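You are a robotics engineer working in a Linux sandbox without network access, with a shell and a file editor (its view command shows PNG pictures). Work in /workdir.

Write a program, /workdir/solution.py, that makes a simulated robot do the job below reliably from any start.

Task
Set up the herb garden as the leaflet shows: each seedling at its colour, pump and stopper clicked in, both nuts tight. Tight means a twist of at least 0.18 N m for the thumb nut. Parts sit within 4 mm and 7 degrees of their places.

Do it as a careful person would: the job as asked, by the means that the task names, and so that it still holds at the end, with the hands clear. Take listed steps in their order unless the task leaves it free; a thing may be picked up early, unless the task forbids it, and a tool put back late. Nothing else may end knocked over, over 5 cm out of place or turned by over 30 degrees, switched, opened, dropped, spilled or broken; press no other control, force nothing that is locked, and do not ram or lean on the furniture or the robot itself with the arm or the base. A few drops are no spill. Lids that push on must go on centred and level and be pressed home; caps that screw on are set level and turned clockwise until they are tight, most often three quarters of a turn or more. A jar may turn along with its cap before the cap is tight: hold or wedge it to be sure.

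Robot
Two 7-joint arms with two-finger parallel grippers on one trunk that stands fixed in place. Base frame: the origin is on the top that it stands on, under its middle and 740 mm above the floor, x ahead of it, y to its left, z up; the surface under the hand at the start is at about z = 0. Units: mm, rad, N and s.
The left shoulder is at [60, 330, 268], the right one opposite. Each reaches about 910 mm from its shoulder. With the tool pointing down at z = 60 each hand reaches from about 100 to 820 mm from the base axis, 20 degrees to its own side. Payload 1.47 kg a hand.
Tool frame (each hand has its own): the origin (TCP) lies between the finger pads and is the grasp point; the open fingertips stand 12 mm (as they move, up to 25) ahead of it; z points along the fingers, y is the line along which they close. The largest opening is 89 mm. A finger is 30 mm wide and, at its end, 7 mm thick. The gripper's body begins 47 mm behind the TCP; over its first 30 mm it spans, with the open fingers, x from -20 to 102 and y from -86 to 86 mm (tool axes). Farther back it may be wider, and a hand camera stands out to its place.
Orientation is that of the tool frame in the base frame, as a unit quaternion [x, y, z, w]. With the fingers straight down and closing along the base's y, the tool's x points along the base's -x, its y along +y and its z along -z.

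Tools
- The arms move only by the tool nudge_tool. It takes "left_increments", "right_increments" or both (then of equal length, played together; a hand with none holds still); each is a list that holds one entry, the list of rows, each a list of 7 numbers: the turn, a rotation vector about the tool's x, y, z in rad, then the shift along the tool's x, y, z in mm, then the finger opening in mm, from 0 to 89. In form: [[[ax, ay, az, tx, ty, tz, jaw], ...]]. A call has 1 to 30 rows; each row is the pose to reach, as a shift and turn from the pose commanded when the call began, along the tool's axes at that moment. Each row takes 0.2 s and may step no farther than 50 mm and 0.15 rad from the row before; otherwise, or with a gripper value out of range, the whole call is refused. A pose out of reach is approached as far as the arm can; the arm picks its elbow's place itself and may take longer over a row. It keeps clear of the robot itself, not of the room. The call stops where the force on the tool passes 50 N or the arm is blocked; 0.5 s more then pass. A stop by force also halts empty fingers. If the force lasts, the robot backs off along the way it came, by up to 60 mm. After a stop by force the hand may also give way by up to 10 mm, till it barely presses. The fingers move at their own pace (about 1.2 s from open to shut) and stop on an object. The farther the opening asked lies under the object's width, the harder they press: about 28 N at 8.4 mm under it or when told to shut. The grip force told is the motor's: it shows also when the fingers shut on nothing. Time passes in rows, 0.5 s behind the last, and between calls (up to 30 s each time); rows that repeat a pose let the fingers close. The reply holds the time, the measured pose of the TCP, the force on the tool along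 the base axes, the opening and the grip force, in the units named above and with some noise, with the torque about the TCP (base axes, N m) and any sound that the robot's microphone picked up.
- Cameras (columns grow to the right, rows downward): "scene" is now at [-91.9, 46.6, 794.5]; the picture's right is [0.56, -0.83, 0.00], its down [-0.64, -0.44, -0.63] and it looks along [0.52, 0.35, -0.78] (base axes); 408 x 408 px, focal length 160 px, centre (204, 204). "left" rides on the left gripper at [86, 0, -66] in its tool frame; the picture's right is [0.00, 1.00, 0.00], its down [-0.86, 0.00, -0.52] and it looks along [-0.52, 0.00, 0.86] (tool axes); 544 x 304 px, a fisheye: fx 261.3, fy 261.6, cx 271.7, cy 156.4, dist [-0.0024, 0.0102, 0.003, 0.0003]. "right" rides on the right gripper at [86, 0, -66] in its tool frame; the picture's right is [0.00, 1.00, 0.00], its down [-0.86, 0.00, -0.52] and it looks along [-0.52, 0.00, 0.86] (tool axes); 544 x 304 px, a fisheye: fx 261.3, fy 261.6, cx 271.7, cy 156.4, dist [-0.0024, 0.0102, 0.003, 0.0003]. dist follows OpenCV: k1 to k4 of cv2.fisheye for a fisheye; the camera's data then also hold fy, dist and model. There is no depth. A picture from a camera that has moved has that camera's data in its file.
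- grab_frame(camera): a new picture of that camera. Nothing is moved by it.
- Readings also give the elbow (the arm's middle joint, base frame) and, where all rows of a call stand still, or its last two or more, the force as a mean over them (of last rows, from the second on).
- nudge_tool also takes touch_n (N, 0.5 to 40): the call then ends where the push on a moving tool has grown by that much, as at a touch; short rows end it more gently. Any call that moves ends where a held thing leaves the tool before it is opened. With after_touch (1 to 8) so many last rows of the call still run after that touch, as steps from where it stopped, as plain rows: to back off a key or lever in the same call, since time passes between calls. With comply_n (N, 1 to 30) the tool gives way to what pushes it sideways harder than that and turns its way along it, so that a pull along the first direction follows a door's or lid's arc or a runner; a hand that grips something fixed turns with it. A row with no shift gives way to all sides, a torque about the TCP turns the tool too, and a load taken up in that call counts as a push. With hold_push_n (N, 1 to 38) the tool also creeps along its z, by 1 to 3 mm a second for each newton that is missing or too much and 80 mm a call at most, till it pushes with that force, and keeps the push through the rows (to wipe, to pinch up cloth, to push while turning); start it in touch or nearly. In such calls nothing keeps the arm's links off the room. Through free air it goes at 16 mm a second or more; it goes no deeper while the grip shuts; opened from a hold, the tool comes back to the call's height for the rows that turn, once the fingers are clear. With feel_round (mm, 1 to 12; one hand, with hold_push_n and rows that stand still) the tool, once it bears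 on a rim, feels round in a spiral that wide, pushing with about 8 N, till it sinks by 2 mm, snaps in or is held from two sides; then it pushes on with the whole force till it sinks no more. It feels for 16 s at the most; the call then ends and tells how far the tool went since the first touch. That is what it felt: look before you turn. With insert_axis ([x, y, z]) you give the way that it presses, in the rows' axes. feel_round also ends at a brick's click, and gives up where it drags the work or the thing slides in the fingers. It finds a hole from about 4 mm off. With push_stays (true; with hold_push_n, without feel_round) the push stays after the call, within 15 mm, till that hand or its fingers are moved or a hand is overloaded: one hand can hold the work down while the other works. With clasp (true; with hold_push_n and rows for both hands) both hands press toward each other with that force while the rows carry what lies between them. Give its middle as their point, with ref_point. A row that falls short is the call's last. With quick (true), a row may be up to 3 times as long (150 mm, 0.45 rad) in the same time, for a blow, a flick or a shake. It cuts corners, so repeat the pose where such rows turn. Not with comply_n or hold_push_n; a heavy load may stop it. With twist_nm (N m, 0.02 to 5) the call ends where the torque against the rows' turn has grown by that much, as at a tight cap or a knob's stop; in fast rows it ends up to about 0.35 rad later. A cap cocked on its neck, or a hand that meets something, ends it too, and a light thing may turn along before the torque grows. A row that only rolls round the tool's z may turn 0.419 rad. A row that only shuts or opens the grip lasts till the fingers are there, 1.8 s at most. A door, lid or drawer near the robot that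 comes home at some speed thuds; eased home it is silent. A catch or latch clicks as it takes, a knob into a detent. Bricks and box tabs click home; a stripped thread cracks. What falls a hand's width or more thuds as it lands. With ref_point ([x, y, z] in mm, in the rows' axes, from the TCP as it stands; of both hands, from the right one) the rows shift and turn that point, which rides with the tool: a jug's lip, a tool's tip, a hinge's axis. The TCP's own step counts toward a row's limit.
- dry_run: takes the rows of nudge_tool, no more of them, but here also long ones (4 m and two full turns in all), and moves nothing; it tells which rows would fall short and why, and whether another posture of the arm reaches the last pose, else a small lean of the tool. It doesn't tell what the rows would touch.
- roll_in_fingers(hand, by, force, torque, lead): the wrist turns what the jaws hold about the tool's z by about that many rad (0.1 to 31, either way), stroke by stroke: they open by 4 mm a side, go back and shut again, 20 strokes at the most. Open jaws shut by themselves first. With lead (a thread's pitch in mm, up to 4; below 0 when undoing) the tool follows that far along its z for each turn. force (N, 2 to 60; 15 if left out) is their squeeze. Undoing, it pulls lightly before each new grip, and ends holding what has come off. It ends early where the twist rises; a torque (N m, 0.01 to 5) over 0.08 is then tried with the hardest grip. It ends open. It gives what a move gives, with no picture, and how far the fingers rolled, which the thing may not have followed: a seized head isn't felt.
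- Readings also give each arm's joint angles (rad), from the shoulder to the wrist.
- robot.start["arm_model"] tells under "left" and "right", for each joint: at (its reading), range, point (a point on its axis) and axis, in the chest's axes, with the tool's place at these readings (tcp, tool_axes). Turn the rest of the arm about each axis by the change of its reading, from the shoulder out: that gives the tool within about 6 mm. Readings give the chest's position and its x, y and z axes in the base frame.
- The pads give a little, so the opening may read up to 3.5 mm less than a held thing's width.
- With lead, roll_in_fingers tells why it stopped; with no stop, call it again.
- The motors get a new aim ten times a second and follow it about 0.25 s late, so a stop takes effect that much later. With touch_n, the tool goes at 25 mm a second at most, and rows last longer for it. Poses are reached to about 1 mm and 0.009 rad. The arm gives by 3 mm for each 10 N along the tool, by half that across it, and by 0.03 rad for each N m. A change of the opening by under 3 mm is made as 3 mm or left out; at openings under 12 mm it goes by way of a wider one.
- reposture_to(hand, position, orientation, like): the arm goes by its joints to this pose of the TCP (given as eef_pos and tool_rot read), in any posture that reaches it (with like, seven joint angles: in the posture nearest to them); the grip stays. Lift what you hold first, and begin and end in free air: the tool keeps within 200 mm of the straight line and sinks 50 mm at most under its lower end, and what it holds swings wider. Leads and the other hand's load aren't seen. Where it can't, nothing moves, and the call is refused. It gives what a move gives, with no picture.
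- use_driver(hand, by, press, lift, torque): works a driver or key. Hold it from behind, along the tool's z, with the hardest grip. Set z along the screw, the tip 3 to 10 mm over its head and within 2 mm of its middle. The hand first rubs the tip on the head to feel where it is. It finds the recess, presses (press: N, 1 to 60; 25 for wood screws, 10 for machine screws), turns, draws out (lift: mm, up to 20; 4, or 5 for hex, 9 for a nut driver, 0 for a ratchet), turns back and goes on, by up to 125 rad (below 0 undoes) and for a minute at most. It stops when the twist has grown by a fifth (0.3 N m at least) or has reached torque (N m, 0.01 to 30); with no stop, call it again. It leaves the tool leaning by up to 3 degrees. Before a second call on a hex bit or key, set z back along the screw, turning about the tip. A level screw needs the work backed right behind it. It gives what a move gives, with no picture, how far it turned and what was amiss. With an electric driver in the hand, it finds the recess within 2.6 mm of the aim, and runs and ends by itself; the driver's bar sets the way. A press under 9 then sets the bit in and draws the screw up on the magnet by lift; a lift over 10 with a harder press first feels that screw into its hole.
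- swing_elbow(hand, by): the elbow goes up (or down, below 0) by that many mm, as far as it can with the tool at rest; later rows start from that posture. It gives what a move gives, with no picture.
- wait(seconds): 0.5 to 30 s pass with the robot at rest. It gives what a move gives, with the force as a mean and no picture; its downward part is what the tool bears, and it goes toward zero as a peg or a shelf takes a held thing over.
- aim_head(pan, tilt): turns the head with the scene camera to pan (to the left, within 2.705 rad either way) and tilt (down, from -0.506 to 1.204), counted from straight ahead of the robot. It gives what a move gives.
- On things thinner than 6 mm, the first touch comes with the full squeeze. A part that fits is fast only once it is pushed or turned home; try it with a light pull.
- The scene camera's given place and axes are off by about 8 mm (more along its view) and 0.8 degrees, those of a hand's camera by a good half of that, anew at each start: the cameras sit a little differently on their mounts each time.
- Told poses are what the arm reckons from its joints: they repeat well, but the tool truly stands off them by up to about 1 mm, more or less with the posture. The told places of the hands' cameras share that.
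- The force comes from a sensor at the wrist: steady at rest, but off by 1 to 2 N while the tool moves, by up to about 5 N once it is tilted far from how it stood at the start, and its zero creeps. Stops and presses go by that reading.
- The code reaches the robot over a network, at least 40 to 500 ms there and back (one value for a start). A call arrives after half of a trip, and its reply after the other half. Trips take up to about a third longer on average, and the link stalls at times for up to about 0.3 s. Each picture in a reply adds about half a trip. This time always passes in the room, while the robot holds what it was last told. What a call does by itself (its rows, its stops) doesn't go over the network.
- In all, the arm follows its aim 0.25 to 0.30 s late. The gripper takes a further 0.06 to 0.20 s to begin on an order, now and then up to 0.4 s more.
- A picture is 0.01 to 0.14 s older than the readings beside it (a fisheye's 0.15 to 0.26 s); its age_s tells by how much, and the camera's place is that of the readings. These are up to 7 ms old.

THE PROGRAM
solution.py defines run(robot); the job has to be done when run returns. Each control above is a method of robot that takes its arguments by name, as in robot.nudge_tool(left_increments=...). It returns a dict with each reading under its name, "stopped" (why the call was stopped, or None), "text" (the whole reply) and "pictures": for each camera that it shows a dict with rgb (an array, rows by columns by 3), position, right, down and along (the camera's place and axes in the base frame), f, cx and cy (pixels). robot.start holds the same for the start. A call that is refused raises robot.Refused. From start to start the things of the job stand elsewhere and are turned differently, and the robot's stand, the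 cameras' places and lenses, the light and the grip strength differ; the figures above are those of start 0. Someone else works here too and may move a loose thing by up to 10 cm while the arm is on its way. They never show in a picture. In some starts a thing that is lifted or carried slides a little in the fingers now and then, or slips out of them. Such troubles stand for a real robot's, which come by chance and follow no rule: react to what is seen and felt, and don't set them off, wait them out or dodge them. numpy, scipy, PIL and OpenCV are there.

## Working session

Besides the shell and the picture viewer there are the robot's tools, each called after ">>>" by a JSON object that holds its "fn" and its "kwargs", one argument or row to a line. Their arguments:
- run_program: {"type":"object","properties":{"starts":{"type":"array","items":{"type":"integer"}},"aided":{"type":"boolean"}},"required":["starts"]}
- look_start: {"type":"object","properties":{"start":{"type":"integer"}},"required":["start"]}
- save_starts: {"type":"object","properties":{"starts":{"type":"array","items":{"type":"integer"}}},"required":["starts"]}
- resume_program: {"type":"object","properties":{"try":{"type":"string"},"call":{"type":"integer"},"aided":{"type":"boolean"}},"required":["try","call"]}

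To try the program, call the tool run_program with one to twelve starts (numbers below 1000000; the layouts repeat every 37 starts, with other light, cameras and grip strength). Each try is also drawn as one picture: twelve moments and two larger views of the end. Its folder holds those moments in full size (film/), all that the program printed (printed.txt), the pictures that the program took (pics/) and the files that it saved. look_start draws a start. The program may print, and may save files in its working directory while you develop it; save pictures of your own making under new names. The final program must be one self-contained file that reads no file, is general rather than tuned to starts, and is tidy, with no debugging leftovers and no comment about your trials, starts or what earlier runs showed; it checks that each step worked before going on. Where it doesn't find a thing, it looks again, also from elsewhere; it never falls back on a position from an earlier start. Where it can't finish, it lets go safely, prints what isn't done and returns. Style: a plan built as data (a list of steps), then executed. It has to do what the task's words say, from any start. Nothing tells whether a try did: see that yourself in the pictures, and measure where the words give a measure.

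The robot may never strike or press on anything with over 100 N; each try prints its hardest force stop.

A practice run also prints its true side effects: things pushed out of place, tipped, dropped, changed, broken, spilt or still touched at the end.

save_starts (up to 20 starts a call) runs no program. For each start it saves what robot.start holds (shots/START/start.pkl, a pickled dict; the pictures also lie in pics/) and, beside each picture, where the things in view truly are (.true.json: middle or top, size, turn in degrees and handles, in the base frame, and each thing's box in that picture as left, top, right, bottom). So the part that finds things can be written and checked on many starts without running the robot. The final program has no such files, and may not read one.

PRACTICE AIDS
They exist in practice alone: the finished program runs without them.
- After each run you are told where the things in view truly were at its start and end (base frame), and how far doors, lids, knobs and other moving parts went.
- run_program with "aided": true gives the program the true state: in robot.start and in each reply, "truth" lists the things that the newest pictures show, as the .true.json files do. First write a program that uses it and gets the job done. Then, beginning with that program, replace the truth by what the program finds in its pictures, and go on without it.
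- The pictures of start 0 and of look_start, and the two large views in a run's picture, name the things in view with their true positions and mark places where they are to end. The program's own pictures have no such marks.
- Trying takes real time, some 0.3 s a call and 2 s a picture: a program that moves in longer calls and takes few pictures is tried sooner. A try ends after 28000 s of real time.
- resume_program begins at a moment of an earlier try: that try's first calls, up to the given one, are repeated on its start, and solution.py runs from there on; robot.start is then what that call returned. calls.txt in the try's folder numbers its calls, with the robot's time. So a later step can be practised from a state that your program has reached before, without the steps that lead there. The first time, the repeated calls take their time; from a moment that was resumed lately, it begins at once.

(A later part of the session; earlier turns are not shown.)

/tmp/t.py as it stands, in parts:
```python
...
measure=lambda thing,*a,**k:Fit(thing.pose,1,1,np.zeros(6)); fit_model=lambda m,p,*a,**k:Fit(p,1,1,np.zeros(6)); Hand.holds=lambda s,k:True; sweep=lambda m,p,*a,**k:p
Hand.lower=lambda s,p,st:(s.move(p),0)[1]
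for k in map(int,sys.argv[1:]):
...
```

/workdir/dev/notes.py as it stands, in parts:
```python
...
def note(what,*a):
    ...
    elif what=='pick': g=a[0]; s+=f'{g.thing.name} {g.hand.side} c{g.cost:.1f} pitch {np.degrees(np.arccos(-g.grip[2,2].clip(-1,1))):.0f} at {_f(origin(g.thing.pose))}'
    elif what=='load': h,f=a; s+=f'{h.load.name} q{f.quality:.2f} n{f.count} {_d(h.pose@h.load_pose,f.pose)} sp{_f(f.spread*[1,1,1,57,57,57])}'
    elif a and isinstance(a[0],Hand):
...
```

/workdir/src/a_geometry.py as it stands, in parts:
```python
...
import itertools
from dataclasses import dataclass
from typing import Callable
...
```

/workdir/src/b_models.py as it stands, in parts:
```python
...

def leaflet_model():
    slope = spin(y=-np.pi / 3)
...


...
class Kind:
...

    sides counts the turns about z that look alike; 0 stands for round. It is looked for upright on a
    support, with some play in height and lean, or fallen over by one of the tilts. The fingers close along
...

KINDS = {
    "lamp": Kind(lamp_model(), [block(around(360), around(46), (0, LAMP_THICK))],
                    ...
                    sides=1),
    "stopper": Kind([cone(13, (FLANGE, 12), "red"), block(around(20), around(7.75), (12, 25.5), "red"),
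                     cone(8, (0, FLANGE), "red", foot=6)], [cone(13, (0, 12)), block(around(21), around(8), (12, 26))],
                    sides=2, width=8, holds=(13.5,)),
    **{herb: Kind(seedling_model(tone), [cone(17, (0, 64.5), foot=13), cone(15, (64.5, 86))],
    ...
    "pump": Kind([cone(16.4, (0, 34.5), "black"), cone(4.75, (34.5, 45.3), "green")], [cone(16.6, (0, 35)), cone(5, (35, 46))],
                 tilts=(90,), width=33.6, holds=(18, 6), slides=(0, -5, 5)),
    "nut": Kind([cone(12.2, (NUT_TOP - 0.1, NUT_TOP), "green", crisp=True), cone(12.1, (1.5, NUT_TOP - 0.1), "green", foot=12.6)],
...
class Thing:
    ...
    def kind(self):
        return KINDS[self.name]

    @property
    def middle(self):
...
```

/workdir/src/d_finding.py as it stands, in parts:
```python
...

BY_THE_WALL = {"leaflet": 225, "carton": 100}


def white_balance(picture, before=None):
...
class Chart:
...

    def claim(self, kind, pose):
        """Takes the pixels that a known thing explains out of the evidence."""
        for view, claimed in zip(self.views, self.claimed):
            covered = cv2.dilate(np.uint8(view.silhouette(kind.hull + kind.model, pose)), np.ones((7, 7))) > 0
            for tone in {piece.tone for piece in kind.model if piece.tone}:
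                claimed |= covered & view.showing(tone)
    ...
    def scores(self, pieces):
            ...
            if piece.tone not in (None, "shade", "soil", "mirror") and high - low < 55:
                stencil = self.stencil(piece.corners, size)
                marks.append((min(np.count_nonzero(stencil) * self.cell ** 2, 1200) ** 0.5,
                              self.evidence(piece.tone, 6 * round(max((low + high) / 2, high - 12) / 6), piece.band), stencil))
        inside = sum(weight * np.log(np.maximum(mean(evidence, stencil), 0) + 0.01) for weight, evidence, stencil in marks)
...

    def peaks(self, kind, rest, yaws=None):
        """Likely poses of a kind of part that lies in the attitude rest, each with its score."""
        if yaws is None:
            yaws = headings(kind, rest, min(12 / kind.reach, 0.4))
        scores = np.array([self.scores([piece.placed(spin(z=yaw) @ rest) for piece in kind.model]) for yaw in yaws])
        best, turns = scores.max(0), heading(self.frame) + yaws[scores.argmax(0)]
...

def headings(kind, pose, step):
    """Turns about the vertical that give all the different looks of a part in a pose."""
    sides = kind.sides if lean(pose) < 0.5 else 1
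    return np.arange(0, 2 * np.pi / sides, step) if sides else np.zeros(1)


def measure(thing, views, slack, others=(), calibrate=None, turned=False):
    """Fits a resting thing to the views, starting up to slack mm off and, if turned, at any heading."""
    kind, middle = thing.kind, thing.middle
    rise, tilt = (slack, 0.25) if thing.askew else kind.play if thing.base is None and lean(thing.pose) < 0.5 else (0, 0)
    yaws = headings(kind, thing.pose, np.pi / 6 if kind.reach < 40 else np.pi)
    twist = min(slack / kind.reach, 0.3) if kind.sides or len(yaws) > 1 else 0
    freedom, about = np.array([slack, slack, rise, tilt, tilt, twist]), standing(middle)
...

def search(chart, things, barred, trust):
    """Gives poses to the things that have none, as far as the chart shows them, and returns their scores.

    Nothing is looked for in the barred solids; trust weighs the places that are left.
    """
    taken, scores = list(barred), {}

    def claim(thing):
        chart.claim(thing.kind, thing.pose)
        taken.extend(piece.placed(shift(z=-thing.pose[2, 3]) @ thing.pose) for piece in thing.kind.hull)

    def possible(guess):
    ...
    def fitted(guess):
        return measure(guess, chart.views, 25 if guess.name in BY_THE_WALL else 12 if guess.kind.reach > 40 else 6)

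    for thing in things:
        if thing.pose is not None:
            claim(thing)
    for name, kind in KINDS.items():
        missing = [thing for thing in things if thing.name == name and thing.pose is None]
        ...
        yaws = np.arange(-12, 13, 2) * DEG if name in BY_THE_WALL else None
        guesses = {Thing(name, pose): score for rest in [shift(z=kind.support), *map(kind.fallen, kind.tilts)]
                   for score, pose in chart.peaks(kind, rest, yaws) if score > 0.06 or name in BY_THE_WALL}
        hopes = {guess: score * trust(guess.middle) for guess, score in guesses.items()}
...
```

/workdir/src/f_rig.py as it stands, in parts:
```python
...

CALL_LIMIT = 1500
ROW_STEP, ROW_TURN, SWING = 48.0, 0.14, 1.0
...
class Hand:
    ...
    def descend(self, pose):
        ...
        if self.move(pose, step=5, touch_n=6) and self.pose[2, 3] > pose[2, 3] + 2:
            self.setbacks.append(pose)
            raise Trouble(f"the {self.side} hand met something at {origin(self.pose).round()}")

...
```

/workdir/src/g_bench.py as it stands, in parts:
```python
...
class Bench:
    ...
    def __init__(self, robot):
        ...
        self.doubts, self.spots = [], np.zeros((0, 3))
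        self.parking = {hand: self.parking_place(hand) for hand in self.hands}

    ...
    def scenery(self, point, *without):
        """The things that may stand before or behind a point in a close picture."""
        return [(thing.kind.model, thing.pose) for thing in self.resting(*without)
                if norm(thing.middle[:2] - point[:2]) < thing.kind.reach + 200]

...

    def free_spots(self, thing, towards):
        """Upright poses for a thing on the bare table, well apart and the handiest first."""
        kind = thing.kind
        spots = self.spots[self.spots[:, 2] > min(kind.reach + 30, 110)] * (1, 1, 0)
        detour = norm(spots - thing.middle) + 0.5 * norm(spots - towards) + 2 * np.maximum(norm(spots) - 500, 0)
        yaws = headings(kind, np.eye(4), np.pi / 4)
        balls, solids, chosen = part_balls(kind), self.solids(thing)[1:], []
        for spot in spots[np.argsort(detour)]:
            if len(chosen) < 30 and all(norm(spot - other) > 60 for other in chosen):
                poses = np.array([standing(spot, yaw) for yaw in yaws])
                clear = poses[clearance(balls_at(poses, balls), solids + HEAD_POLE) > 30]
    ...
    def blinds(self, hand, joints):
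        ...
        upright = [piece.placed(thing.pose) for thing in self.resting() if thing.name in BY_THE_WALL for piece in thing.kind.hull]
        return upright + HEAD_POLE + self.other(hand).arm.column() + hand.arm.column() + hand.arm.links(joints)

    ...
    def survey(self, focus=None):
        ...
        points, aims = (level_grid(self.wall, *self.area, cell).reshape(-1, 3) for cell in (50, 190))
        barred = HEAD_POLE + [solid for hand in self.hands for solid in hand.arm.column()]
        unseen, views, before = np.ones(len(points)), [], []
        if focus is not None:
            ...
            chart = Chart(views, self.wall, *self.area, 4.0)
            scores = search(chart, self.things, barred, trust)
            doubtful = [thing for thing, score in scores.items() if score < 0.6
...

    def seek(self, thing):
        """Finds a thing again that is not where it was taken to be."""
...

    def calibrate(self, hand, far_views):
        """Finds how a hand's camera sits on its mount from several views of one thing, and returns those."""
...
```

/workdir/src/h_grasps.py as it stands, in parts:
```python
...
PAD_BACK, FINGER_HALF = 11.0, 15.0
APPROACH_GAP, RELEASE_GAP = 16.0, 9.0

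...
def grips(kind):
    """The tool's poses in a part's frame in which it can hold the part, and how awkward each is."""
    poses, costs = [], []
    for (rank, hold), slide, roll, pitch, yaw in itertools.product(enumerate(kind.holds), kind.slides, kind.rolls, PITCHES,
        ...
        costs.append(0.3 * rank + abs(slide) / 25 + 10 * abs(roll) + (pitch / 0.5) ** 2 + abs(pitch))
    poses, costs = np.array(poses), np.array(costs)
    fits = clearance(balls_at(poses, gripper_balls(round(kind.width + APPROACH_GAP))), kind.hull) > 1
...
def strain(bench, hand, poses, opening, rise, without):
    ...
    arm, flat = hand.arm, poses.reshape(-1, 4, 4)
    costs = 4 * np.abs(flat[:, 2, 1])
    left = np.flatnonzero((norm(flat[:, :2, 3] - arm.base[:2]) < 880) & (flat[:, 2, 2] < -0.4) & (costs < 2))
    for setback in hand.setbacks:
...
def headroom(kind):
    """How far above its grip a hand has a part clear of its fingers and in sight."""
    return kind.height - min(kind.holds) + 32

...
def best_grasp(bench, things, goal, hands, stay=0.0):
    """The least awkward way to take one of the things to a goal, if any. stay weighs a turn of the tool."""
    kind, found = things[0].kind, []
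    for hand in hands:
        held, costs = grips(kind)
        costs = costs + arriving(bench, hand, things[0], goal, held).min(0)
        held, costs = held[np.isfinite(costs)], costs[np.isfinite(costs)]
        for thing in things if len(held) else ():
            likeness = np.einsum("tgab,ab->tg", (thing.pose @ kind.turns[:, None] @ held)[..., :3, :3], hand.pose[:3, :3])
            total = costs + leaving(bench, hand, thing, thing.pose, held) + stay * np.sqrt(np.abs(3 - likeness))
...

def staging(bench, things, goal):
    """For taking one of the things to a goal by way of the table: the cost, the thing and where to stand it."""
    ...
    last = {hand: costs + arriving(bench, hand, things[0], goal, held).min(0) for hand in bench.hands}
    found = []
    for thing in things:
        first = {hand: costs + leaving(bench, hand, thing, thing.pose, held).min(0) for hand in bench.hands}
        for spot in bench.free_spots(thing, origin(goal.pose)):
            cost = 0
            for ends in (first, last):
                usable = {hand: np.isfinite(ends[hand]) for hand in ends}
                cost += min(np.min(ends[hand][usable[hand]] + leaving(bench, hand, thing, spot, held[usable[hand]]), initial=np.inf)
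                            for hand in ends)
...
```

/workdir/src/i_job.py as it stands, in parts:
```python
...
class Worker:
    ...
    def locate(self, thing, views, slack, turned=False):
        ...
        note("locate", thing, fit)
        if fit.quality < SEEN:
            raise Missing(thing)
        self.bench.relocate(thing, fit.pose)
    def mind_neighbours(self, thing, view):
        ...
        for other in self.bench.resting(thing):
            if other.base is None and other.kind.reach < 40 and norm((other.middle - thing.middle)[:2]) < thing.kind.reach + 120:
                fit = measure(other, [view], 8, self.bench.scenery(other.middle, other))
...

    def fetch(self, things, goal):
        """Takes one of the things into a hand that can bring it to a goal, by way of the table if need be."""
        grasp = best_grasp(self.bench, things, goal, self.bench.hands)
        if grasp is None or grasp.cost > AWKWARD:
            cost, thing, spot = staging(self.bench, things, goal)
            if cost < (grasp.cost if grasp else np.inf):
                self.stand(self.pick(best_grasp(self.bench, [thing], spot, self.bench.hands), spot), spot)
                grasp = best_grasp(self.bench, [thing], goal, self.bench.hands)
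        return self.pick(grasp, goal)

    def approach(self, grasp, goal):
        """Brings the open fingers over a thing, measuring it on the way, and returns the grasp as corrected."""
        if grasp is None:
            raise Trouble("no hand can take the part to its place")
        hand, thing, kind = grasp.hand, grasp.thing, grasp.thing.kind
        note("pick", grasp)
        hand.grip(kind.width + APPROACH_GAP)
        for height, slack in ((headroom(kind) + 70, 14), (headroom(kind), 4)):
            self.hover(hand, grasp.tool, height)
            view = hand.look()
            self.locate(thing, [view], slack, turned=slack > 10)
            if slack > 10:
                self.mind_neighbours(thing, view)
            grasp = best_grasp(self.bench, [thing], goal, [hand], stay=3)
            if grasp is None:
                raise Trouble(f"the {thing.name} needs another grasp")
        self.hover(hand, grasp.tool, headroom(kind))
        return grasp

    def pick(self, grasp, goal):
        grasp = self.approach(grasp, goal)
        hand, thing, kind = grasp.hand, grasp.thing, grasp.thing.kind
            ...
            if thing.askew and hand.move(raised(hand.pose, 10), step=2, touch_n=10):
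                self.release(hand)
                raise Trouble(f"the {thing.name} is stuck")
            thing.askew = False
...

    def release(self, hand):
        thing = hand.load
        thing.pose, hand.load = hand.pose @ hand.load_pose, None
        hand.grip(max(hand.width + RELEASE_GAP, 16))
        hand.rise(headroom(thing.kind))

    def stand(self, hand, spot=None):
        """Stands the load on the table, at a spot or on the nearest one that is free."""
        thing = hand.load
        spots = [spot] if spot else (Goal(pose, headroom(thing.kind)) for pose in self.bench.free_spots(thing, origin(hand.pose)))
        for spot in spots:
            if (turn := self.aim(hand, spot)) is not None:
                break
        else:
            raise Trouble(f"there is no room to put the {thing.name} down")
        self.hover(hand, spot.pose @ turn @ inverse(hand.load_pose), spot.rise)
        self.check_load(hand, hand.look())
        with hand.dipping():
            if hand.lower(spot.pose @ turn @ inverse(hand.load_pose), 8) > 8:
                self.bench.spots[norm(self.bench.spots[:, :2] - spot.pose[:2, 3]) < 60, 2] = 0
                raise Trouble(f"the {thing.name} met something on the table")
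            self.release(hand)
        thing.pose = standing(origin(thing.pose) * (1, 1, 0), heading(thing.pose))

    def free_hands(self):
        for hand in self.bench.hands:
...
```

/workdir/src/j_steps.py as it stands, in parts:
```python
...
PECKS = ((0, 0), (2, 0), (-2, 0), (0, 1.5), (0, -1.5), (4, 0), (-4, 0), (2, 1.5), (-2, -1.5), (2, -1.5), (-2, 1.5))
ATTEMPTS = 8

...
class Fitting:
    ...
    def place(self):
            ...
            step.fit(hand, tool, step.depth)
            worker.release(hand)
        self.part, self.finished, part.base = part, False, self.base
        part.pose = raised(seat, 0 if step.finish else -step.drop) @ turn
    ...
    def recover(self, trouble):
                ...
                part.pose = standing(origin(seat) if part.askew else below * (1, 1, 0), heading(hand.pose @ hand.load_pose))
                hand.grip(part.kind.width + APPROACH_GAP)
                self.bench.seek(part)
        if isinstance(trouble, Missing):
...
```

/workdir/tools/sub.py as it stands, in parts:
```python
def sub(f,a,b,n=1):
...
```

View /workdir/pics/m.png

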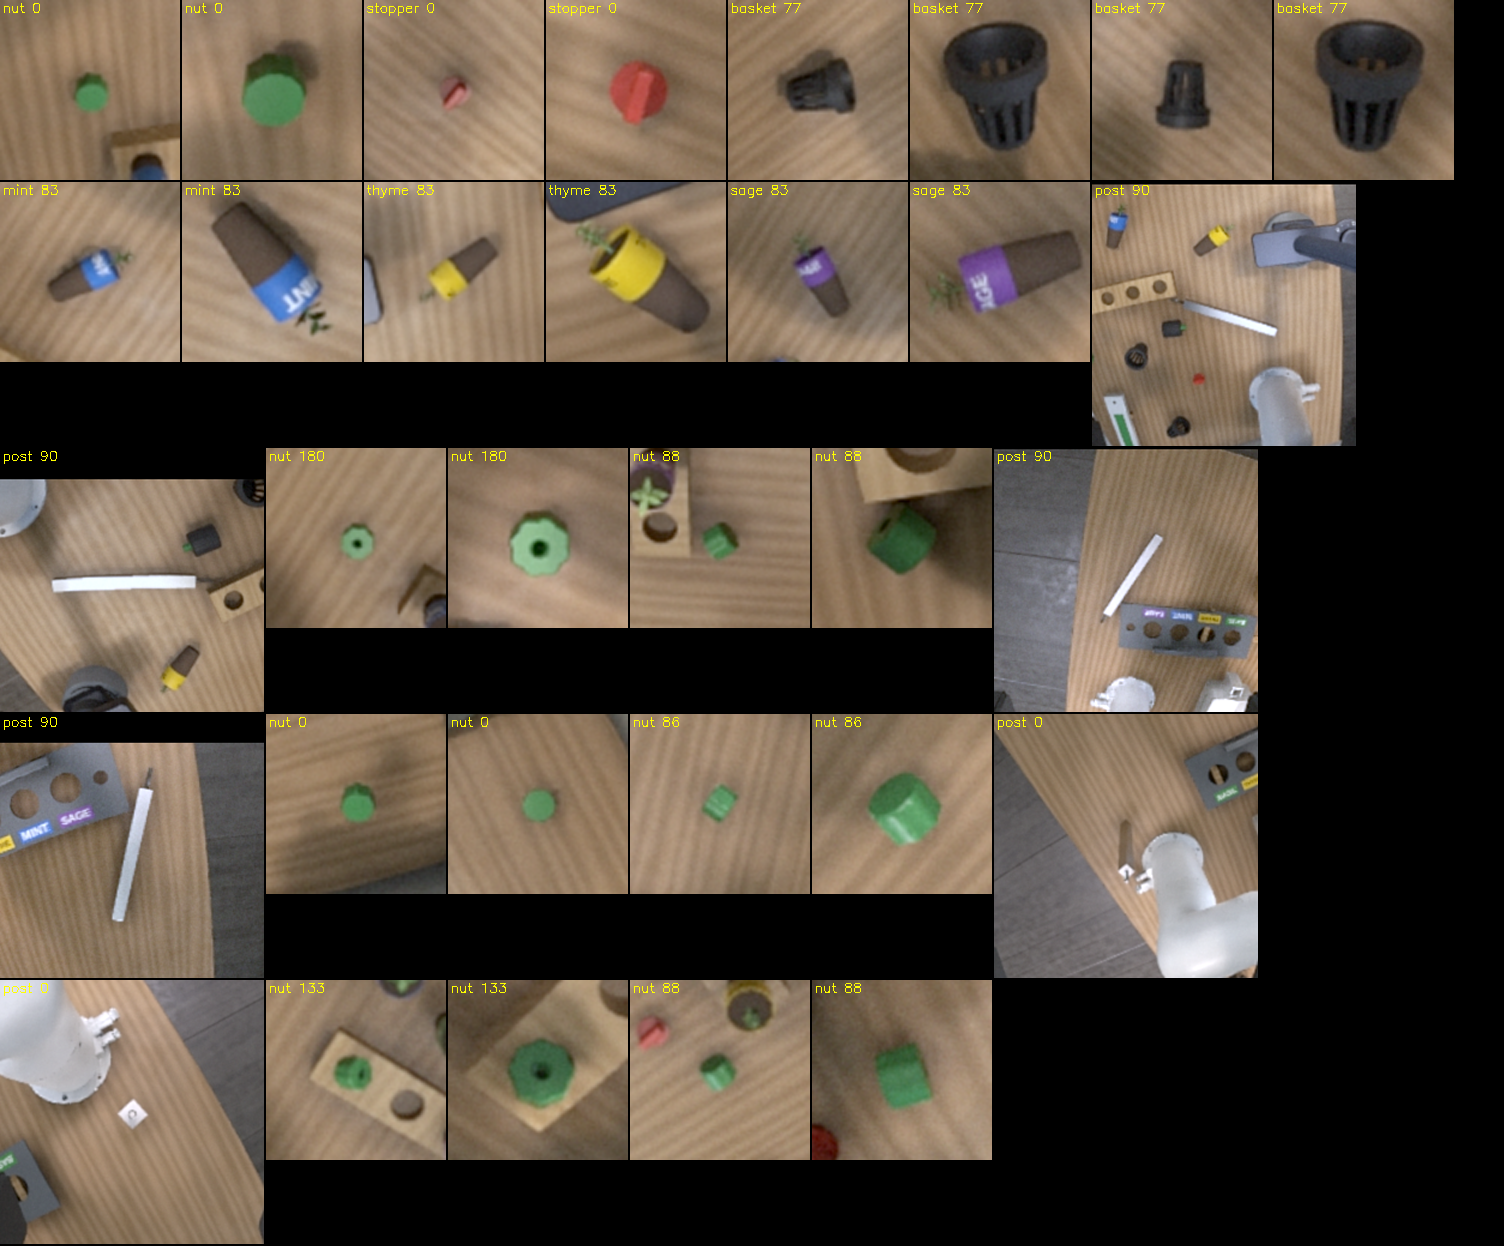

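```bash
cd /workdir; cp -r src /workdir/old_caches/src_v1; cat > /tmp/e.py <<'E'
exec(open('/workdir/tools/sub.py').read())
sub('a_geometry.py','from dataclasses import dataclass','from dataclasses import dataclass, replace')
f='b_models.py'
sub(f,'''def leaflet_model():''','''def lying_post_model():
    """The side that lies uppermost mirrors the light."""
    face, side = POST_WIDE / 2 - 0.5, (around(POST_WIDE), (0, POST_SHOULDER))
    return [block((face, POST_WIDE / 2), *side, "steel"), cone(3, (POST_SHOULDER, POST_TOP), "steel"),
            block((-POST_WIDE / 2, face), *side, "mirror", drawn=False)]


def stopper_model(tab):
    return [cone(13, (FLANGE, 12), "red"), tab, cone(8, (0, FLANGE), "red", foot=6)]


def leaflet_model():''')
s=open('/workdir/src/'+f).read()
a=s.index('    sides counts the turns'); b=s.index('KINDS = {')
s=s[:a]+'''    sides counts the turns about z that look alike; 0 stands for round. It is looked for on a support, with
    some play in height and lean. The fingers close along its y on a width about y = across, with their tips
    at one of the heights holds and slides along x; to keep clear of a neighbour they may lean sideways by one
    of the rolls. A part that has tipped over by tilt degrees is a kind of its own, held at z = waist.
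    """
    model: list
    hull: list
    count: int = 1
    sides: int = 0
    support: float = 0.0
    play: tuple = (0.0, 0.0)
    width: float = 0.0
    across: float = 0.0
    holds: tuple = ()
    slides: tuple = (0,)
    rolls: tuple = (0,)
    squeeze: float = 10.0
    tilt: float = 0.0
    waist: float = 0.0

    def __post_init__(self):
        self.corners = np.vstack([piece.corners for piece in self.hull])
        self.height = self.corners[:, 2].max()
        self.turns = np.array([spin(z=2 * np.pi * k / (self.sides or 24)) for k in range(self.sides or 24)])
        tipped = spin(y=-self.tilt * DEG) @ shift(z=-self.height / 2)
        self.rest = raised(tipped, -carry(tipped, self.corners)[:, 2].min())
        resting = carry(self.rest, self.corners)
        self.reach, self.top = norm(resting[:, :2]).max(), resting[:, 2].max()
        self.facets = 1 if self.tilt % 180 else self.sides

    def headings(self, step):
        """Turns about the vertical that give all its different looks."""
        return np.arange(0, 2 * np.pi / self.facets, step) if self.facets else np.zeros(1)


'''+s[b:]
open('/workdir/src/'+f,'w').write(s)
sub(f,'''    "stopper": Kind([cone(13, (FLANGE, 12), "red"), block(around(20), around(7.75), (12, 25.5), "red"),
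                     cone(8, (0, FLANGE), "red", foot=6)], [cone(13, (0, 12)), block(around(21), around(8), (12, 26))],
                    sides=2, width=8, holds=(13.5,)),''','''    "stopper": Kind(stopper_model(block(around(20), around(7.75), (12, 25.5), "red")),
                    [cone(13, (0, 12)), block(around(21), around(8), (12, 26))], sides=2, width=8, holds=(13.5,)),''')
sub(f,'tilts=(90,), width=33.6, holds=(18, 6), slides=(0, -5, 5)),','width=33.6, holds=(18, 6)),')
sub(f,'''}


STUD =''','''}


def toppled(name, tilt, waist, **changes):
    return replace(KINDS[name], tilt=tilt, waist=waist, support=0, play=(0, 0), holds=(2,), slides=(0, -5, -10), **changes)


ROLLED_STOPPER = stopper_model(cone(8, (12, 25.5), "red", drawn=False))
TOPPLED = {
    "stopper": [toppled("stopper", tilt, 10.5, model=ROLLED_STOPPER, hull=ROLLED_STOPPER, sides=0, width=26) for tilt in (52, 113)],
    **{herb: [toppled(herb, 83, 48)] for herb in HERBS},
    "basket": [toppled("basket", 77, 44)],
    "pump": [toppled("pump", 90, 18)],
    "nut": [toppled("nut", 90, 11), toppled("nut", 180, 9)],
    "post": [toppled("post", 90, 125, model=lying_post_model())],
}
ATTITUDES = {name: [kind, *TOPPLED.get(name, [])] for name, kind in KINDS.items()}
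STUD =''')
sub(f,'''        return KINDS[self.name]

''','''        return min(ATTITUDES[self.name], key=lambda kind: abs(kind.tilt * DEG - lean(self.pose)))

''')
f='d_finding.py'
sub(f,'''    def claim(self, kind, pose):
        """Takes the pixels that a known thing explains out of the evidence."""
        for view, claimed in zip(self.views, self.claimed):
            covered = cv2.dilate(np.uint8(view.silhouette(kind.hull + kind.model, pose)), np.ones((7, 7))) > 0
            for tone in {piece.tone for piece in kind.model if piece.tone}:''','''    def claim(self, pieces, pose, tones):
        """Takes the pixels that a known thing explains out of the evidence."""
        for view, claimed in zip(self.views, self.claimed):
            covered = cv2.dilate(np.uint8(view.silhouette(pieces, pose)), np.ones((7, 7))) > 0
            for tone in tones:''')
sub(f,'''self.evidence(piece.tone, 6 * round(max((low + high) / 2, high - 12) / 6), piece.band), stencil))''',
 '''self.evidence(piece.tone, 6 * round(max((low + high) / 2, high - 12) / 6), band), stencil))''')
sub(f,'''                stencil = self.stencil(piece.corners, size)
''','''                stencil, band = self.stencil(piece.corners, size), piece.band and piece.normals[-1, 2] > 0.9
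''')
sub(f,'''    def peaks(self, kind, rest, yaws=None):
        """Likely poses of a kind of part that lies in the attitude rest, each with its score."""
        if yaws is None:
            yaws = headings(kind, rest, min(12 / kind.reach, 0.4))
''','''    def peaks(self, kind, yaws=None):
        """Likely poses of a kind of part, each with its score."""
        rest, yaws = raised(kind.rest, kind.support), kind.headings(min(12 / kind.reach, 0.4)) if yaws is None else yaws
''')
sub(f,'''def headings(kind, pose, step):
    """Turns about the vertical that give all the different looks of a part in a pose."""
    sides = kind.sides if lean(pose) < 0.5 else 1
    return np.arange(0, 2 * np.pi / sides, step) if sides else np.zeros(1)


''','')
sub(f,'''kind.play if thing.base is None and lean(thing.pose) < 0.5 else (0, 0)
    yaws = headings(kind, thing.pose, np.pi / 6 if kind.reach < 40 else np.pi)
    twist = min(slack / kind.reach, 0.3) if kind.sides or len(yaws) > 1 else 0''','''kind.play if thing.base is None else (0, 0)
    yaws = kind.headings(np.pi / 6 if kind.reach < SMALL else np.pi)
    twist = min(slack / kind.reach, 0.3) if kind.facets else 0''')
sub(f,'''BY_THE_WALL = {"leaflet": 225, "carton": 100}
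''','''BY_THE_WALL = {"leaflet": 225, "carton": 100}
SMALL = 50
''')
sub(f,'''def search(chart, things, barred, trust):
    """Gives poses to the things that have none, as far as the chart shows them, and returns their scores.

    Nothing is looked for in the barred solids; trust weighs the places that are left.
    """
    taken, scores = list(barred), {}

    def claim(thing):
        chart.claim(thing.kind, thing.pose)
        taken.extend(piece.placed(shift(z=-thing.pose[2, 3]) @ thing.pose) for piece in thing.kind.hull)
''','''def right_way_up(thing, view):
    """The pose of a part that stands on either end, going by whether the hole in its underside shows."""
    top = standing(thing.middle + thing.kind.height / 2 * UP)
    hole, face = (view.sample(view.project(carry(top, cone(radius, (0, 1)).corners[:16])))[:, 1] for radius in (1.2, 7.5))
    overturned = np.median(hole) < 0.65 * np.percentile(face, 25)
    return standing(thing.middle) @ spin(y=np.pi * overturned) @ shift(z=-thing.kind.height / 2)


def search(chart, things, robot, trust, spilt):
    """Gives poses to the things that have none, as far as the chart shows them, and returns their scores.

    Nothing is looked for in the robot's solids; trust weighs the places that are left.
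    Only the pump may be lying on its side, unless things have been spilt.
    """
    taken, scores = list(robot), {}

    def claim(thing):
        kind = thing.kind
        chart.claim(kind.hull + kind.model, thing.pose, {piece.tone for piece in kind.model if piece.tone})
        lowered = raised(thing.pose, -carry(thing.pose, kind.corners)[:, 2].min())
        taken.extend(piece.placed(lowered) for piece in kind.hull)
''')
sub(f,'12 if guess.kind.reach > 40 else 6)','12 if guess.kind.reach > SMALL else 6)')
sub(f,'''    for thing in things:
        if thing.pose is not None:
            claim(thing)
    for name, kind in KINDS.items():''','''    chart.claim(robot, np.eye(4), ["white"])
    for thing in things:
        if thing.pose is not None:
            claim(thing)
    for name, kinds in ATTITUDES.items():''')
sub(f,'''for rest in [shift(z=kind.support), *map(kind.fallen, kind.tilts)]
                   for score, pose in chart.peaks(kind, rest, yaws) if''','''for kind in kinds if kind.tilt == 0 or kind.facets and (spilt or name == "pump")
                   for score, pose in chart.peaks(kind, yaws) if''')
f='f_rig.py'
sub(f,'CALL_LIMIT = 1500','CALL_LIMIT = 3000')
sub(f,'''            self.setbacks.append(pose)
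''','''            self.setbacks += [pose, pose @ spin(z=np.pi)]
''')
f='g_bench.py'
sub(f,'''        self.parking = {''','''        self.fixed = HEAD_POLE + [solid for hand in self.hands for solid in hand.arm.column()]
        self.parking = {''')
sub(f,'''        return [(thing.kind.model, thing.pose) for thing in self.resting(*without)
                if norm(thing.middle[:2] - point[:2]) < thing.kind.reach + 200]''','''        near = [thing for thing in self.resting(*without) if norm(thing.middle[:2] - point[:2]) < thing.kind.reach + 200]
        robot = [solid for solid in self.fixed if solid.distance(point) < 250]
        return [(robot, np.eye(4))] * bool(robot) + [(thing.kind.model, thing.pose) for thing in near]''')
sub(f,'''    def free_spots(self, thing, towards):
        """Upright poses for a thing on the bare table, well apart and the handiest first."""
        kind = thing.kind
''','''    def free_spots(self, thing, kind, towards):
        """Poses for a thing on the bare table in the attitude of a kind, well apart and the handiest first."""
''')
sub(f,'''        yaws = headings(kind, np.eye(4), np.pi / 4)
''','')
sub(f,'poses = np.array([standing(spot, yaw) for yaw in yaws])','poses = np.array([standing(spot, yaw) @ kind.rest for yaw in kind.headings(np.pi / 4)])')
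sub(f,'''        barred = HEAD_POLE + [solid for hand in self.hands for solid in hand.arm.column()]
''','')
sub(f,'search(chart, self.things, barred, trust)','search(chart, self.things, self.fixed, trust, spilt=focus is not None)')
sub(f,'return upright + HEAD_POLE + self.other(hand).arm.column() + hand.arm.column() + hand.arm.links(joints)','return upright + self.fixed + hand.arm.links(joints)')
s=open('/workdir/src/'+f).read()
a=s.index('    def seek(self'); b=s.index('    def calibrate(')
s=s[:a]+'''    def examine(self, thing, guesses, slack):
        """Measures a thing closely from two sides, starting from each of the guesses. Tells whether it is there."""
        hand = min(self.hands, key=lambda hand: norm(thing.middle - hand.arm.base))
        views = self.views_of(hand, thing, (320, 280) if thing.kind.reach > SMALL else (220, 220))
        if not views:
            return False
        others = self.scenery(thing.middle, thing)
        fit = max((measure(guess, views, slack, others, turned=guess is not thing) for guess in guesses), key=lambda fit: fit.quality)
        note("locate", thing, fit)
        if fit.quality > 0.4:
            self.relocate(thing, fit.pose)
        return fit.quality > 0.4

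    def seek(self, thing):
        """Finds a thing again that is not where it was taken to be."""
        if (thing.base or thing.askew or thing.kind.reach > SMALL) and self.examine(thing, [thing], 25):
            return
        if thing.base or any(rider.base is thing for rider in self.things):
            raise Trouble(f"the {thing.name} cannot be made out")
        former, focus, thing.pose, thing.askew = thing.pose, thing.middle * (1, 1, 0), None, False
        try:
            self.survey(focus)
        finally:
            thing.pose = former if thing.pose is None else thing.pose
        place = standing(thing.middle * (1, 1, 0))
        self.examine(thing, [thing, *(Thing(thing.name, place @ raised(kind.rest, kind.support)) for kind in ATTITUDES[thing.name])], 10)

'''+s[b:]
open('/workdir/src/'+f,'w').write(s)

f='h_grasps.py'
s=open('/workdir/src/'+f).read()
a=s.index('    poses, costs = [], []'); b=s.index('    poses, costs = np.array(poses)')
s=s[:a]+'''    x, y, z = carry(kind.rest, (0, kind.across, kind.waist))
    poses, costs = [], []
    for (rank, hold), slide, roll, pitch, yaw in itertools.product(enumerate(kind.holds), kind.slides, kind.rolls, PITCHES,
                                                                   (0, np.pi) if kind.facets == 1 else (0,)):
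        pads = (x + slide, y, max(z, hold + PAD_BACK * np.cos(pitch) + FINGER_HALF * abs(np.sin(pitch))))
        poses.append(inverse(kind.rest) @ tool_down(pads, yaw, pitch) @ spin(x=roll) @ shift(z=PAD_BACK - finger_tips(kind.width)))
        costs.append(0.3 * rank + abs(slide) / (10 if kind.tilt else 25) + 10 * abs(roll))
'''+s[b:]
a=s.index('def staging(')
s=s[:a]+'''def on_table(kind, spot):
    return Goal(raised(spot, TABLE_GAP), headroom(kind))


def staging(bench, thing, goal):
    """The cost of taking a thing to a goal by way of the table, and where to put it there.

    It is stood upright if it can be, and else laid where it can be stood upright next.
    """
    start, upright = thing.pose, KINDS[thing.name]
    for kind in [kind for kind in ATTITUDES[thing.name] if kind.tilt <= thing.kind.tilt]:
        found = []
        for spot in bench.free_spots(thing, kind, origin(goal.pose)):
            if first := best_grasp(bench, [thing], on_table(kind, spot), bench.hands):
                thing.pose = spot
                onward = goal if kind is upright else on_table(upright, standing(thing.middle * (1, 1, 0)))
                second, thing.pose = best_grasp(bench, [thing], onward, bench.hands), start
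                if second:
                    found.append((first.cost + second.cost + norm(origin(spot) - thing.middle) / 300, thing, on_table(kind, spot)))
            if len(found) >= (6 if kind is upright else 16):
                break
        if found:
            cost, thing, spot = min(found, key=lambda choice: choice[0])
            return cost + 5 * (kind is not upright), thing, spot
    return np.inf, thing, None
'''
open('/workdir/src/'+f,'w').write(s)
sub(f,'APPROACH_GAP, RELEASE_GAP = 16.0, 9.0','APPROACH_GAP, RELEASE_GAP, TABLE_GAP = 16.0, 9.0, 3.0')
sub(f,'''    costs = 4 * np.abs(flat[:, 2, 1])
    left = np.flatnonzero((norm(flat[:, :2, 3] - arm.base[:2]) < 880) & (flat[:, 2, 2] < -0.4) & (costs < 2))''','''    sideways, slant = np.abs(flat[:, 2, 1]), np.arccos(np.clip(-flat[:, 2, 2], -1, 1))
    costs = 4 * sideways + 2 * slant ** 2 + slant / 2
    left = np.flatnonzero((norm(flat[:, :2, 3] - arm.base[:2]) < 880) & (slant < 1.15) & (sideways < 0.5))''')
sub(f,'return kind.height - min(kind.holds) + 32','return kind.top - min(kind.holds) + 32')
sub(f,'''    kind, found = things[0].kind, []
    for hand in hands:
        held, costs = grips(kind)
        costs = costs + arriving(bench, hand, things[0], goal, held).min(0)
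        held, costs = held[np.isfinite(costs)], costs[np.isfinite(costs)]
        for thing in things if len(held) else ():
''','''    found = []
    for hand, thing in itertools.product(hands, things):
        kind = thing.kind
        held, costs = grips(kind)
        costs = costs + arriving(bench, hand, thing, goal, held).min(0)
        held, costs = held[np.isfinite(costs)], costs[np.isfinite(costs)]
        if len(held):
''')
f='i_job.py'
sub(f,'''        if fit.quality < SEEN:
            raise Missing(thing)''','''        if fit.quality < (SEEN / 2 if norm(origin(fit.pose) - origin(thing.pose)) < 1.5 else SEEN):
            raise Missing(thing)''')
sub(f,'other.kind.reach < 40 and','other.kind.reach < SMALL and')
s=open('/workdir/src/'+f).read()
a=s.index('    def fetch('); b=s.index('    def approach(')
s=s[:a]+'''    def fetch(self, things, goal):
        """Takes one of the things into a hand that can bring it to a goal, by way of the table if need be."""
        bench = self.bench
        for relays_left in (4, 3, 2, 1, 0):
            grasp = best_grasp(bench, things, goal, bench.hands)
            direct = grasp.cost if grasp else np.inf
            if direct < AWKWARD or not relays_left:
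                break
            cost, thing, spot = min((staging(bench, thing, goal) for thing in things), key=lambda choice: choice[0])
            if cost < direct:
                self.stand(self.pick(best_grasp(bench, [thing], spot, bench.hands), spot), spot)
                things = [thing]
            elif grasp:
                break
            else:
                self.make_room(things[0])
        return self.pick(grasp, goal)

    def make_room(self, thing):
        """Moves the nearest loose neighbour of a hemmed-in thing farther off."""
        bench = self.bench
        loose = [other for other in bench.resting(thing) if other.base is None and other.kind.holds]
        gaps = {other: min(piece.placed(other.pose).distance(thing.middle) for piece in other.kind.hull) for other in loose}
        for other in sorted((other for other in loose if gaps[other] < 100), key=gaps.get):
            for spot in bench.free_spots(other, other.kind, other.middle):
                aside = on_table(other.kind, spot)
                if norm(origin(spot) - thing.middle) > other.kind.reach + 150 and (grasp := best_grasp(bench, [other], aside, bench.hands)):
                    return self.stand(self.pick(grasp, aside), aside)
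        raise Missing(thing)

'''+s[b:]
a=s.index('    def stand(self'); b=s.index('    def free_hands(')
s=s[:a]+'''    def stand(self, hand, spot=None):
        """Puts the load on the table, at a spot or on the nearest one that is free."""
        thing = hand.load
        spots = [spot] if spot else (on_table(kind, pose) for kind in (KINDS[thing.name], thing.kind)
                                     for pose in self.bench.free_spots(thing, kind, origin(hand.pose)))
        for spot in spots:
            if (turn := self.aim(hand, spot)) is not None:
                break
        else:
            raise Trouble(f"there is no room to put the {thing.name} down")
        self.hover(hand, spot.pose @ turn @ inverse(hand.load_pose), spot.rise)
        self.check_load(hand, hand.look())
        with hand.dipping():
            if hand.lower(spot.pose @ turn @ inverse(hand.load_pose), 5) > 5:
                self.bench.spots[norm(self.bench.spots[:, :2] - spot.pose[:2, 3]) < 60, 2] = 0
                raise Trouble(f"the {thing.name} met something on the table")
            self.release(hand, raised(spot.pose, -TABLE_GAP))

'''+s[b:]
open('/workdir/src/'+f,'w').write(s)
sub(f,'''    def release(self, hand):
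        thing = hand.load
        thing.pose, hand.load = hand.pose @ hand.load_pose, None
''','''    def release(self, hand, pose):
        """Lets go of the load, which comes to rest in a pose."""
        thing = hand.load
        thing.pose, hand.load = pose, None
''')
sub(f,'''                self.release(hand)
                raise Trouble(f"the {thing.name} is stuck")''','''                self.release(hand, thing.pose)
                raise Trouble(f"the {thing.name} is stuck")''')
sub(f,'''            if slack > 10:
                self.mind_neighbours(thing, view)
''','''            if slack > 10:
                self.mind_neighbours(thing, view)
            elif thing.name == "nut" and not (thing.base or thing.askew or kind.facets):
                thing.pose = right_way_up(thing, view)
''')
f='j_steps.py'
sub(f,'ATTEMPTS = 8','ATTEMPTS = 12')
sub(f,'            worker.release(hand)\n','            worker.release(hand, hand.pose @ hand.load_pose)\n')
sub(f,'''                hand.grip(part.kind.width + APPROACH_GAP)
''','''                hand.grip(hand.width + APPROACH_GAP if hand.width > 3 else part.kind.width + APPROACH_GAP)
''') if 0 else None
E
python3 /tmp/e.py; grep -n "headings(\|reach > 40\|reach < 40\|\.fallen\|tilts" src/*.py dev/{notes,quick,drops}.py tools/ev*.py; cat tools/ev.py; time python3 tools/t.py 1 4 2>&1 | tail; grep -E "pick|TROUB" /tmp/notes.txt | head -30
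```

```text
src/b_models.py:136:    def headings(self, step):
src/d_finding.py:129:        rest, yaws = raised(kind.rest, kind.support), kind.headings(min(12 / kind.reach, 0.4)) if yaws is None else yaws
src/d_finding.py:140:    yaws = kind.headings(np.pi / 6 if kind.reach < SMALL else np.pi)
src/g_bench.py:59:                poses = np.array([standing(spot, yaw) @ kind.rest for yaw in kind.headings(np.pi / 4)])
tools/ev2.py:27:            G=[(s,Thing(n,p).middle) for rest in [shift(z=kind.support),*map(kind.fallen,kind.tilts)] for s,p in ch.peaks(kind,rest)]
exec(open('/workdir/tools/dev.py').read()); exec(open('/workdir/tools/fake.py').read()); import time,resource
cv2.setNumThreads(1)
part,N=int(sys.argv[1]),int(sys.argv[2])
for f in sorted(glob.glob('/workdir/surveys/*.pkl'))[part::2]:
    run=os.path.basename(f)[:-4]; k=int(run.split('start')[1]); log,V,_=loadsurvey(run); V=V[:N]
    f=Fake(k%37); f.start=log[0][2]; b=Bench(f); t0=time.time()
    barred = HEAD_POLE + [solid for hand in b.hands for solid in hand.arm.column()]
    sc=search(Chart(V,b.wall,*b.area,4.0),b.things,barred,lambda p:1/(1+(abs(carry(inverse(b.wall),p)[1]-b.middle-100)/700)**4)); T=truths(k); line=''
    for t in b.things:
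        n,P=t.name,t.pose
        if P is None: line+=f' {n}:NONE'; continue
        tt=[norm((carry(Q,(0,0,t.kind.height/2))-t.middle)[:2]) for c,Q,_ in T if c==n]
        d=min(tt) if tt else 0
        line+=f' {n[:3]}{sc[t]*100:.0f}'+(f'!{d:.0f}' if d>15 else '')+('?' if len(tt)<t.kind.count and n not in BY_THE_WALL else '')
    print(run[1:].replace('_start','/'),line,round(time.time()-t0),flush=True)
print(resource.getrusage(0).ru_maxrss//1024,'MB')
  File "/workdir/src/i_job.py", line 98, in approach
    thing.pose = right_way_up(thing, view)
                 ~~~~~~~~~~~~^^^^^^^^^^^^^
  File "/workdir/src/d_finding.py", line 161, in right_way_up
    hole, face = (view.sample(view.project(carry(top, cone(radius, (0, 1)).corners[:16])))[:, 1] for radius in (1.2, 7.5))
    ^^^^^^^^^^
  File "/workdir/src/d_finding.py", line 161, in <genexpr>
    hole, face = (view.sample(view.project(carry(top, cone(radius, (0, 1)).corners[:16])))[:, 1] for radius in (1.2, 7.5))
                  ^^^^^^^^^^^
AttributeError: 'V' object has no attribute 'sample'
   0     0 pick pump left c1.7 pitch 90 at [129.1 -143.3 16.8]
  22    40 pick pump left c4.4 pitch 50 at [205.7 -97.6 16.8]
  37    68 pick pump right c1.0 pitch 10 at [222.0 -113.9 0.0]
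  79   147 pick deck left c3.7 pitch 30 at [415.8 459.1 13.2]
 102   188 pick stopper right c1.1 pitch 10 at [173.5 -59.9 0.0]
 126   230 pick basket right c1.5 pitch 10 at [255.1 -12.4 0.0]
 145   264 pick basket left c2.2 pitch 20 at [398.9 -205.5 0.0]
 181   331 pick basket left c2.3 pitch 30 at [406.4 -409.5 0.0]
 203   371 pick basket right c1.8 pitch 20 at [226.7 -412.1 0.0]
 228   416 pick basil right c2.1 pitch 10 at [301.3 -304.9 2.8]
 246   450 pick thyme right c4.5 pitch 30 at [109.2 -222.5 0.9]
 262   480 pick mint left c2.0 pitch 20 at [443.3 -285.9 1.7]
 291   535 pick sage right c2.8 pitch 20 at [180.5 -234.3 1.1]
 314   579 pick post left c0.7 pitch 0 at [96.7 561.4 6.0]
 346   640 pick post left c0.3 pitch 0 at [151.6 528.1 6.0]
 371   687 pick lamp left c0.7 pitch 10 at [395.9 90.0 10.7]
 391   723 pick nut left c0.1 pitch 0 at [397.8 -127.3 0.0]
real	1m15.568s
user	1m52.741s
sys	0m1.048s
```

```bash
cd /workdir; sed -i 's/^Hand.lower=/right_way_up=lambda t,v:t.pose\nHand.lower=/' tools/t.py; sed -i 's/    barred = .*//; s/b.things,barred,/b.things,b.fixed,/; s#/700)\*\*4))#/700)**4),False)#' tools/ev.py
cat > tools/evdrop.py <<'E'
exec(open('/workdir/tools/dev.py').read())
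import re
cv2.setNumThreads(1)
for run in sys.argv[1:]:
    log,V=runviews(run); k=int(run.split('start')[1]); b=cached_bench(k); done=set()
    for l in open(f'runs/{run}/notes.txt'):
        m=re.match(r'\s*(\d+)\s+\d+ DROP (\w+) \d+ (\d+) \[(.*?)\] \[(.*?)\] (\S+) (\d+)',l)
        if not m: continue
        c=np.array(eval(m[5])); focus=np.array([float(x) for x in m[4].split()]); vs=[V[k] for k in sorted(V) if int(m[3])<k<=int(m[1])]
        t=[t for t in b.named(m[2]) if t not in done][0]; done.add(t); t.pose=None
        sc=search(Chart(vs[:2],b.wall,*b.area,4.0),b.things,b.fixed,lambda p:1/(1+(2*norm(p-focus)/700)**4),True)
        if t.pose is None: print(run,m[2],m[7],'NONE'); t.pose=standing(c*(1,1,0)); continue
        def rep(P): return f't{lean(P)/DEG:.0f} d{norm((carry(P,(0,0,t.kind.height/2))-c)[:2]):.0f} h{wrap(heading(P)-float(m[6])*DEG)/DEG:.0f}'
        s=f'{run[4:]} {m[2]} {m[7]}: s{sc[t]:.2f} {rep(t.pose)} |'
        place=standing(t.middle*(1,1,0)); others=b.scenery(t.middle,t)
        F=[measure(g,vs[-2:],10,others,turned=g is not t) for g in [t,*(Thing(t.name,place@raised(k_.rest,k_.support)) for k_ in ATTITUDES[t.name])]]
        f=max(F,key=lambda f:f.quality); t.pose=f.pose
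        if t.name=='nut' and not t.kind.facets: t.pose=right_way_up(t,vs[-1])
        print(s,' '.join(f'{f.quality:.2f}' for f in F),rep(t.pose),flush=True)
E
(python3 tools/evdrop.py 023_start4 023_start7 > /tmp/o1 2>&1 & python3 tools/evdrop.py 023_start15 023_start18 > /tmp/o2 2>&1; wait); cat /tmp/o1 /tmp/o2
```

```text
start4 nut 0: s0.96 t0 d0 h134 | 0.74 0.74 0.53 0.52 t0 d1 h133
start4 stopper 0: s0.72 t0 d1 h0 | 0.88 0.87 0.74 0.66 t0 d0 h0
start4 basket 77: s0.78 t77 d1 h87 | 0.94 0.30 0.94 t77 d1 h87
start4 basket 77: s0.81 t77 d0 h-95 | 0.93 0.30 0.93 t77 d0 h-95
start4 mint 83: s0.71 t83 d2 h-84 | 0.75 0.19 0.76 t83 d1 h-83
start4 thyme 83: s0.25 t83 d1 h109 | 0.69 0.15 0.70 t83 d0 h112
start4 sage 83: s0.24 t83 d1 h93 | 0.81 0.29 0.81 t83 d0 h93
start4 post 90: s0.76 t90 d9 h-47 | 0.72 0.00 0.17 t90 d4 h-47
start7 nut 180: s0.96 t0 d0 h178 | 0.72 0.72 0.51 0.50 t180 d1 h-4
start7 nut 88: s0.95 t90 d1 h-90 | 0.58 0.47 0.70 0.44 t90 d2 h90
start7 basket 77: s0.78 t77 d2 h122 | 0.86 0.33 0.86 t77 d1 h122
start7 basket 77: s0.81 t77 d2 h-8 | 0.96 0.34 0.96 t77 d2 h-8
start7 mint 83: s0.69 t83 d2 h-38 | 0.76 0.25 0.76 t83 d1 h-38
start7 thyme 83: s0.73 t83 d2 h-98 | 0.67 0.32 0.69 t83 d2 h-97
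start7 basket 77: s0.74 t77 d2 h109 | 0.85 0.25 0.85 t77 d2 h109
start7 sage 83: s0.22 t83 d2 h-5 | 0.79 0.30 0.79 t83 d2 h-5
start7 post 90: s0.63 t90 d13 h-135 | 0.85 0.17 0.00 t90 d28 h-135
start15 nut 0: s0.96 t0 d2 h-120 | 0.86 0.86 0.61 0.81 t0 d2 h-120
start15 nut 86: s0.96 t90 d3 h3 | 0.78 0.57 0.78 0.62 t90 d1 h-4
start15 basket 77: s0.72 t77 d0 h-124 | 0.92 0.29 0.92 t77 d0 h-123
start15 basket 77: s0.78 t77 d1 h87 | 0.88 0.31 0.88 t77 d1 h87
start15 mint 83: s0.22 t83 d1 h82 | 0.72 0.20 0.72 t83 d2 h81
start15 thyme 83: s0.43 t83 d3 h79 | 0.69 0.27 0.70 t83 d2 h79
start15 basket 77: s0.92 t77 d1 h98 | 0.95 0.23 0.95 t77 d1 h97
start15 sage 83: s0.74 t83 d0 h77 | 0.74 0.27 0.74 t83 d1 h77
start15 post 0: s0.57 t0 d2 h100 | 0.65 0.66 0.00 t0 d1 h90
start18 nut 133: s0.90 t90 d5 h-28 | 0.52 0.43 0.55 0.44 t90 d10 h129
start18 nut 88: s0.96 t90 d3 h96 | 0.59 0.45 0.70 0.32 t90 d2 h-88
start18 basket 77: s0.74 t77 d3 h101 | 0.82 0.29 0.82 t77 d2 h101
start18 basket 0: s0.90 t0 d1 h-132 | 0.93 0.93 0.36 t0 d1 h-132
start18 mint 83: s0.23 t83 d17 h175 | 0.31 0.22 0.83 t83 d2 h92
start18 thyme 83: s0.20 t83 d3 h52 | 0.73 0.22 0.73 t83 d2 h52
```

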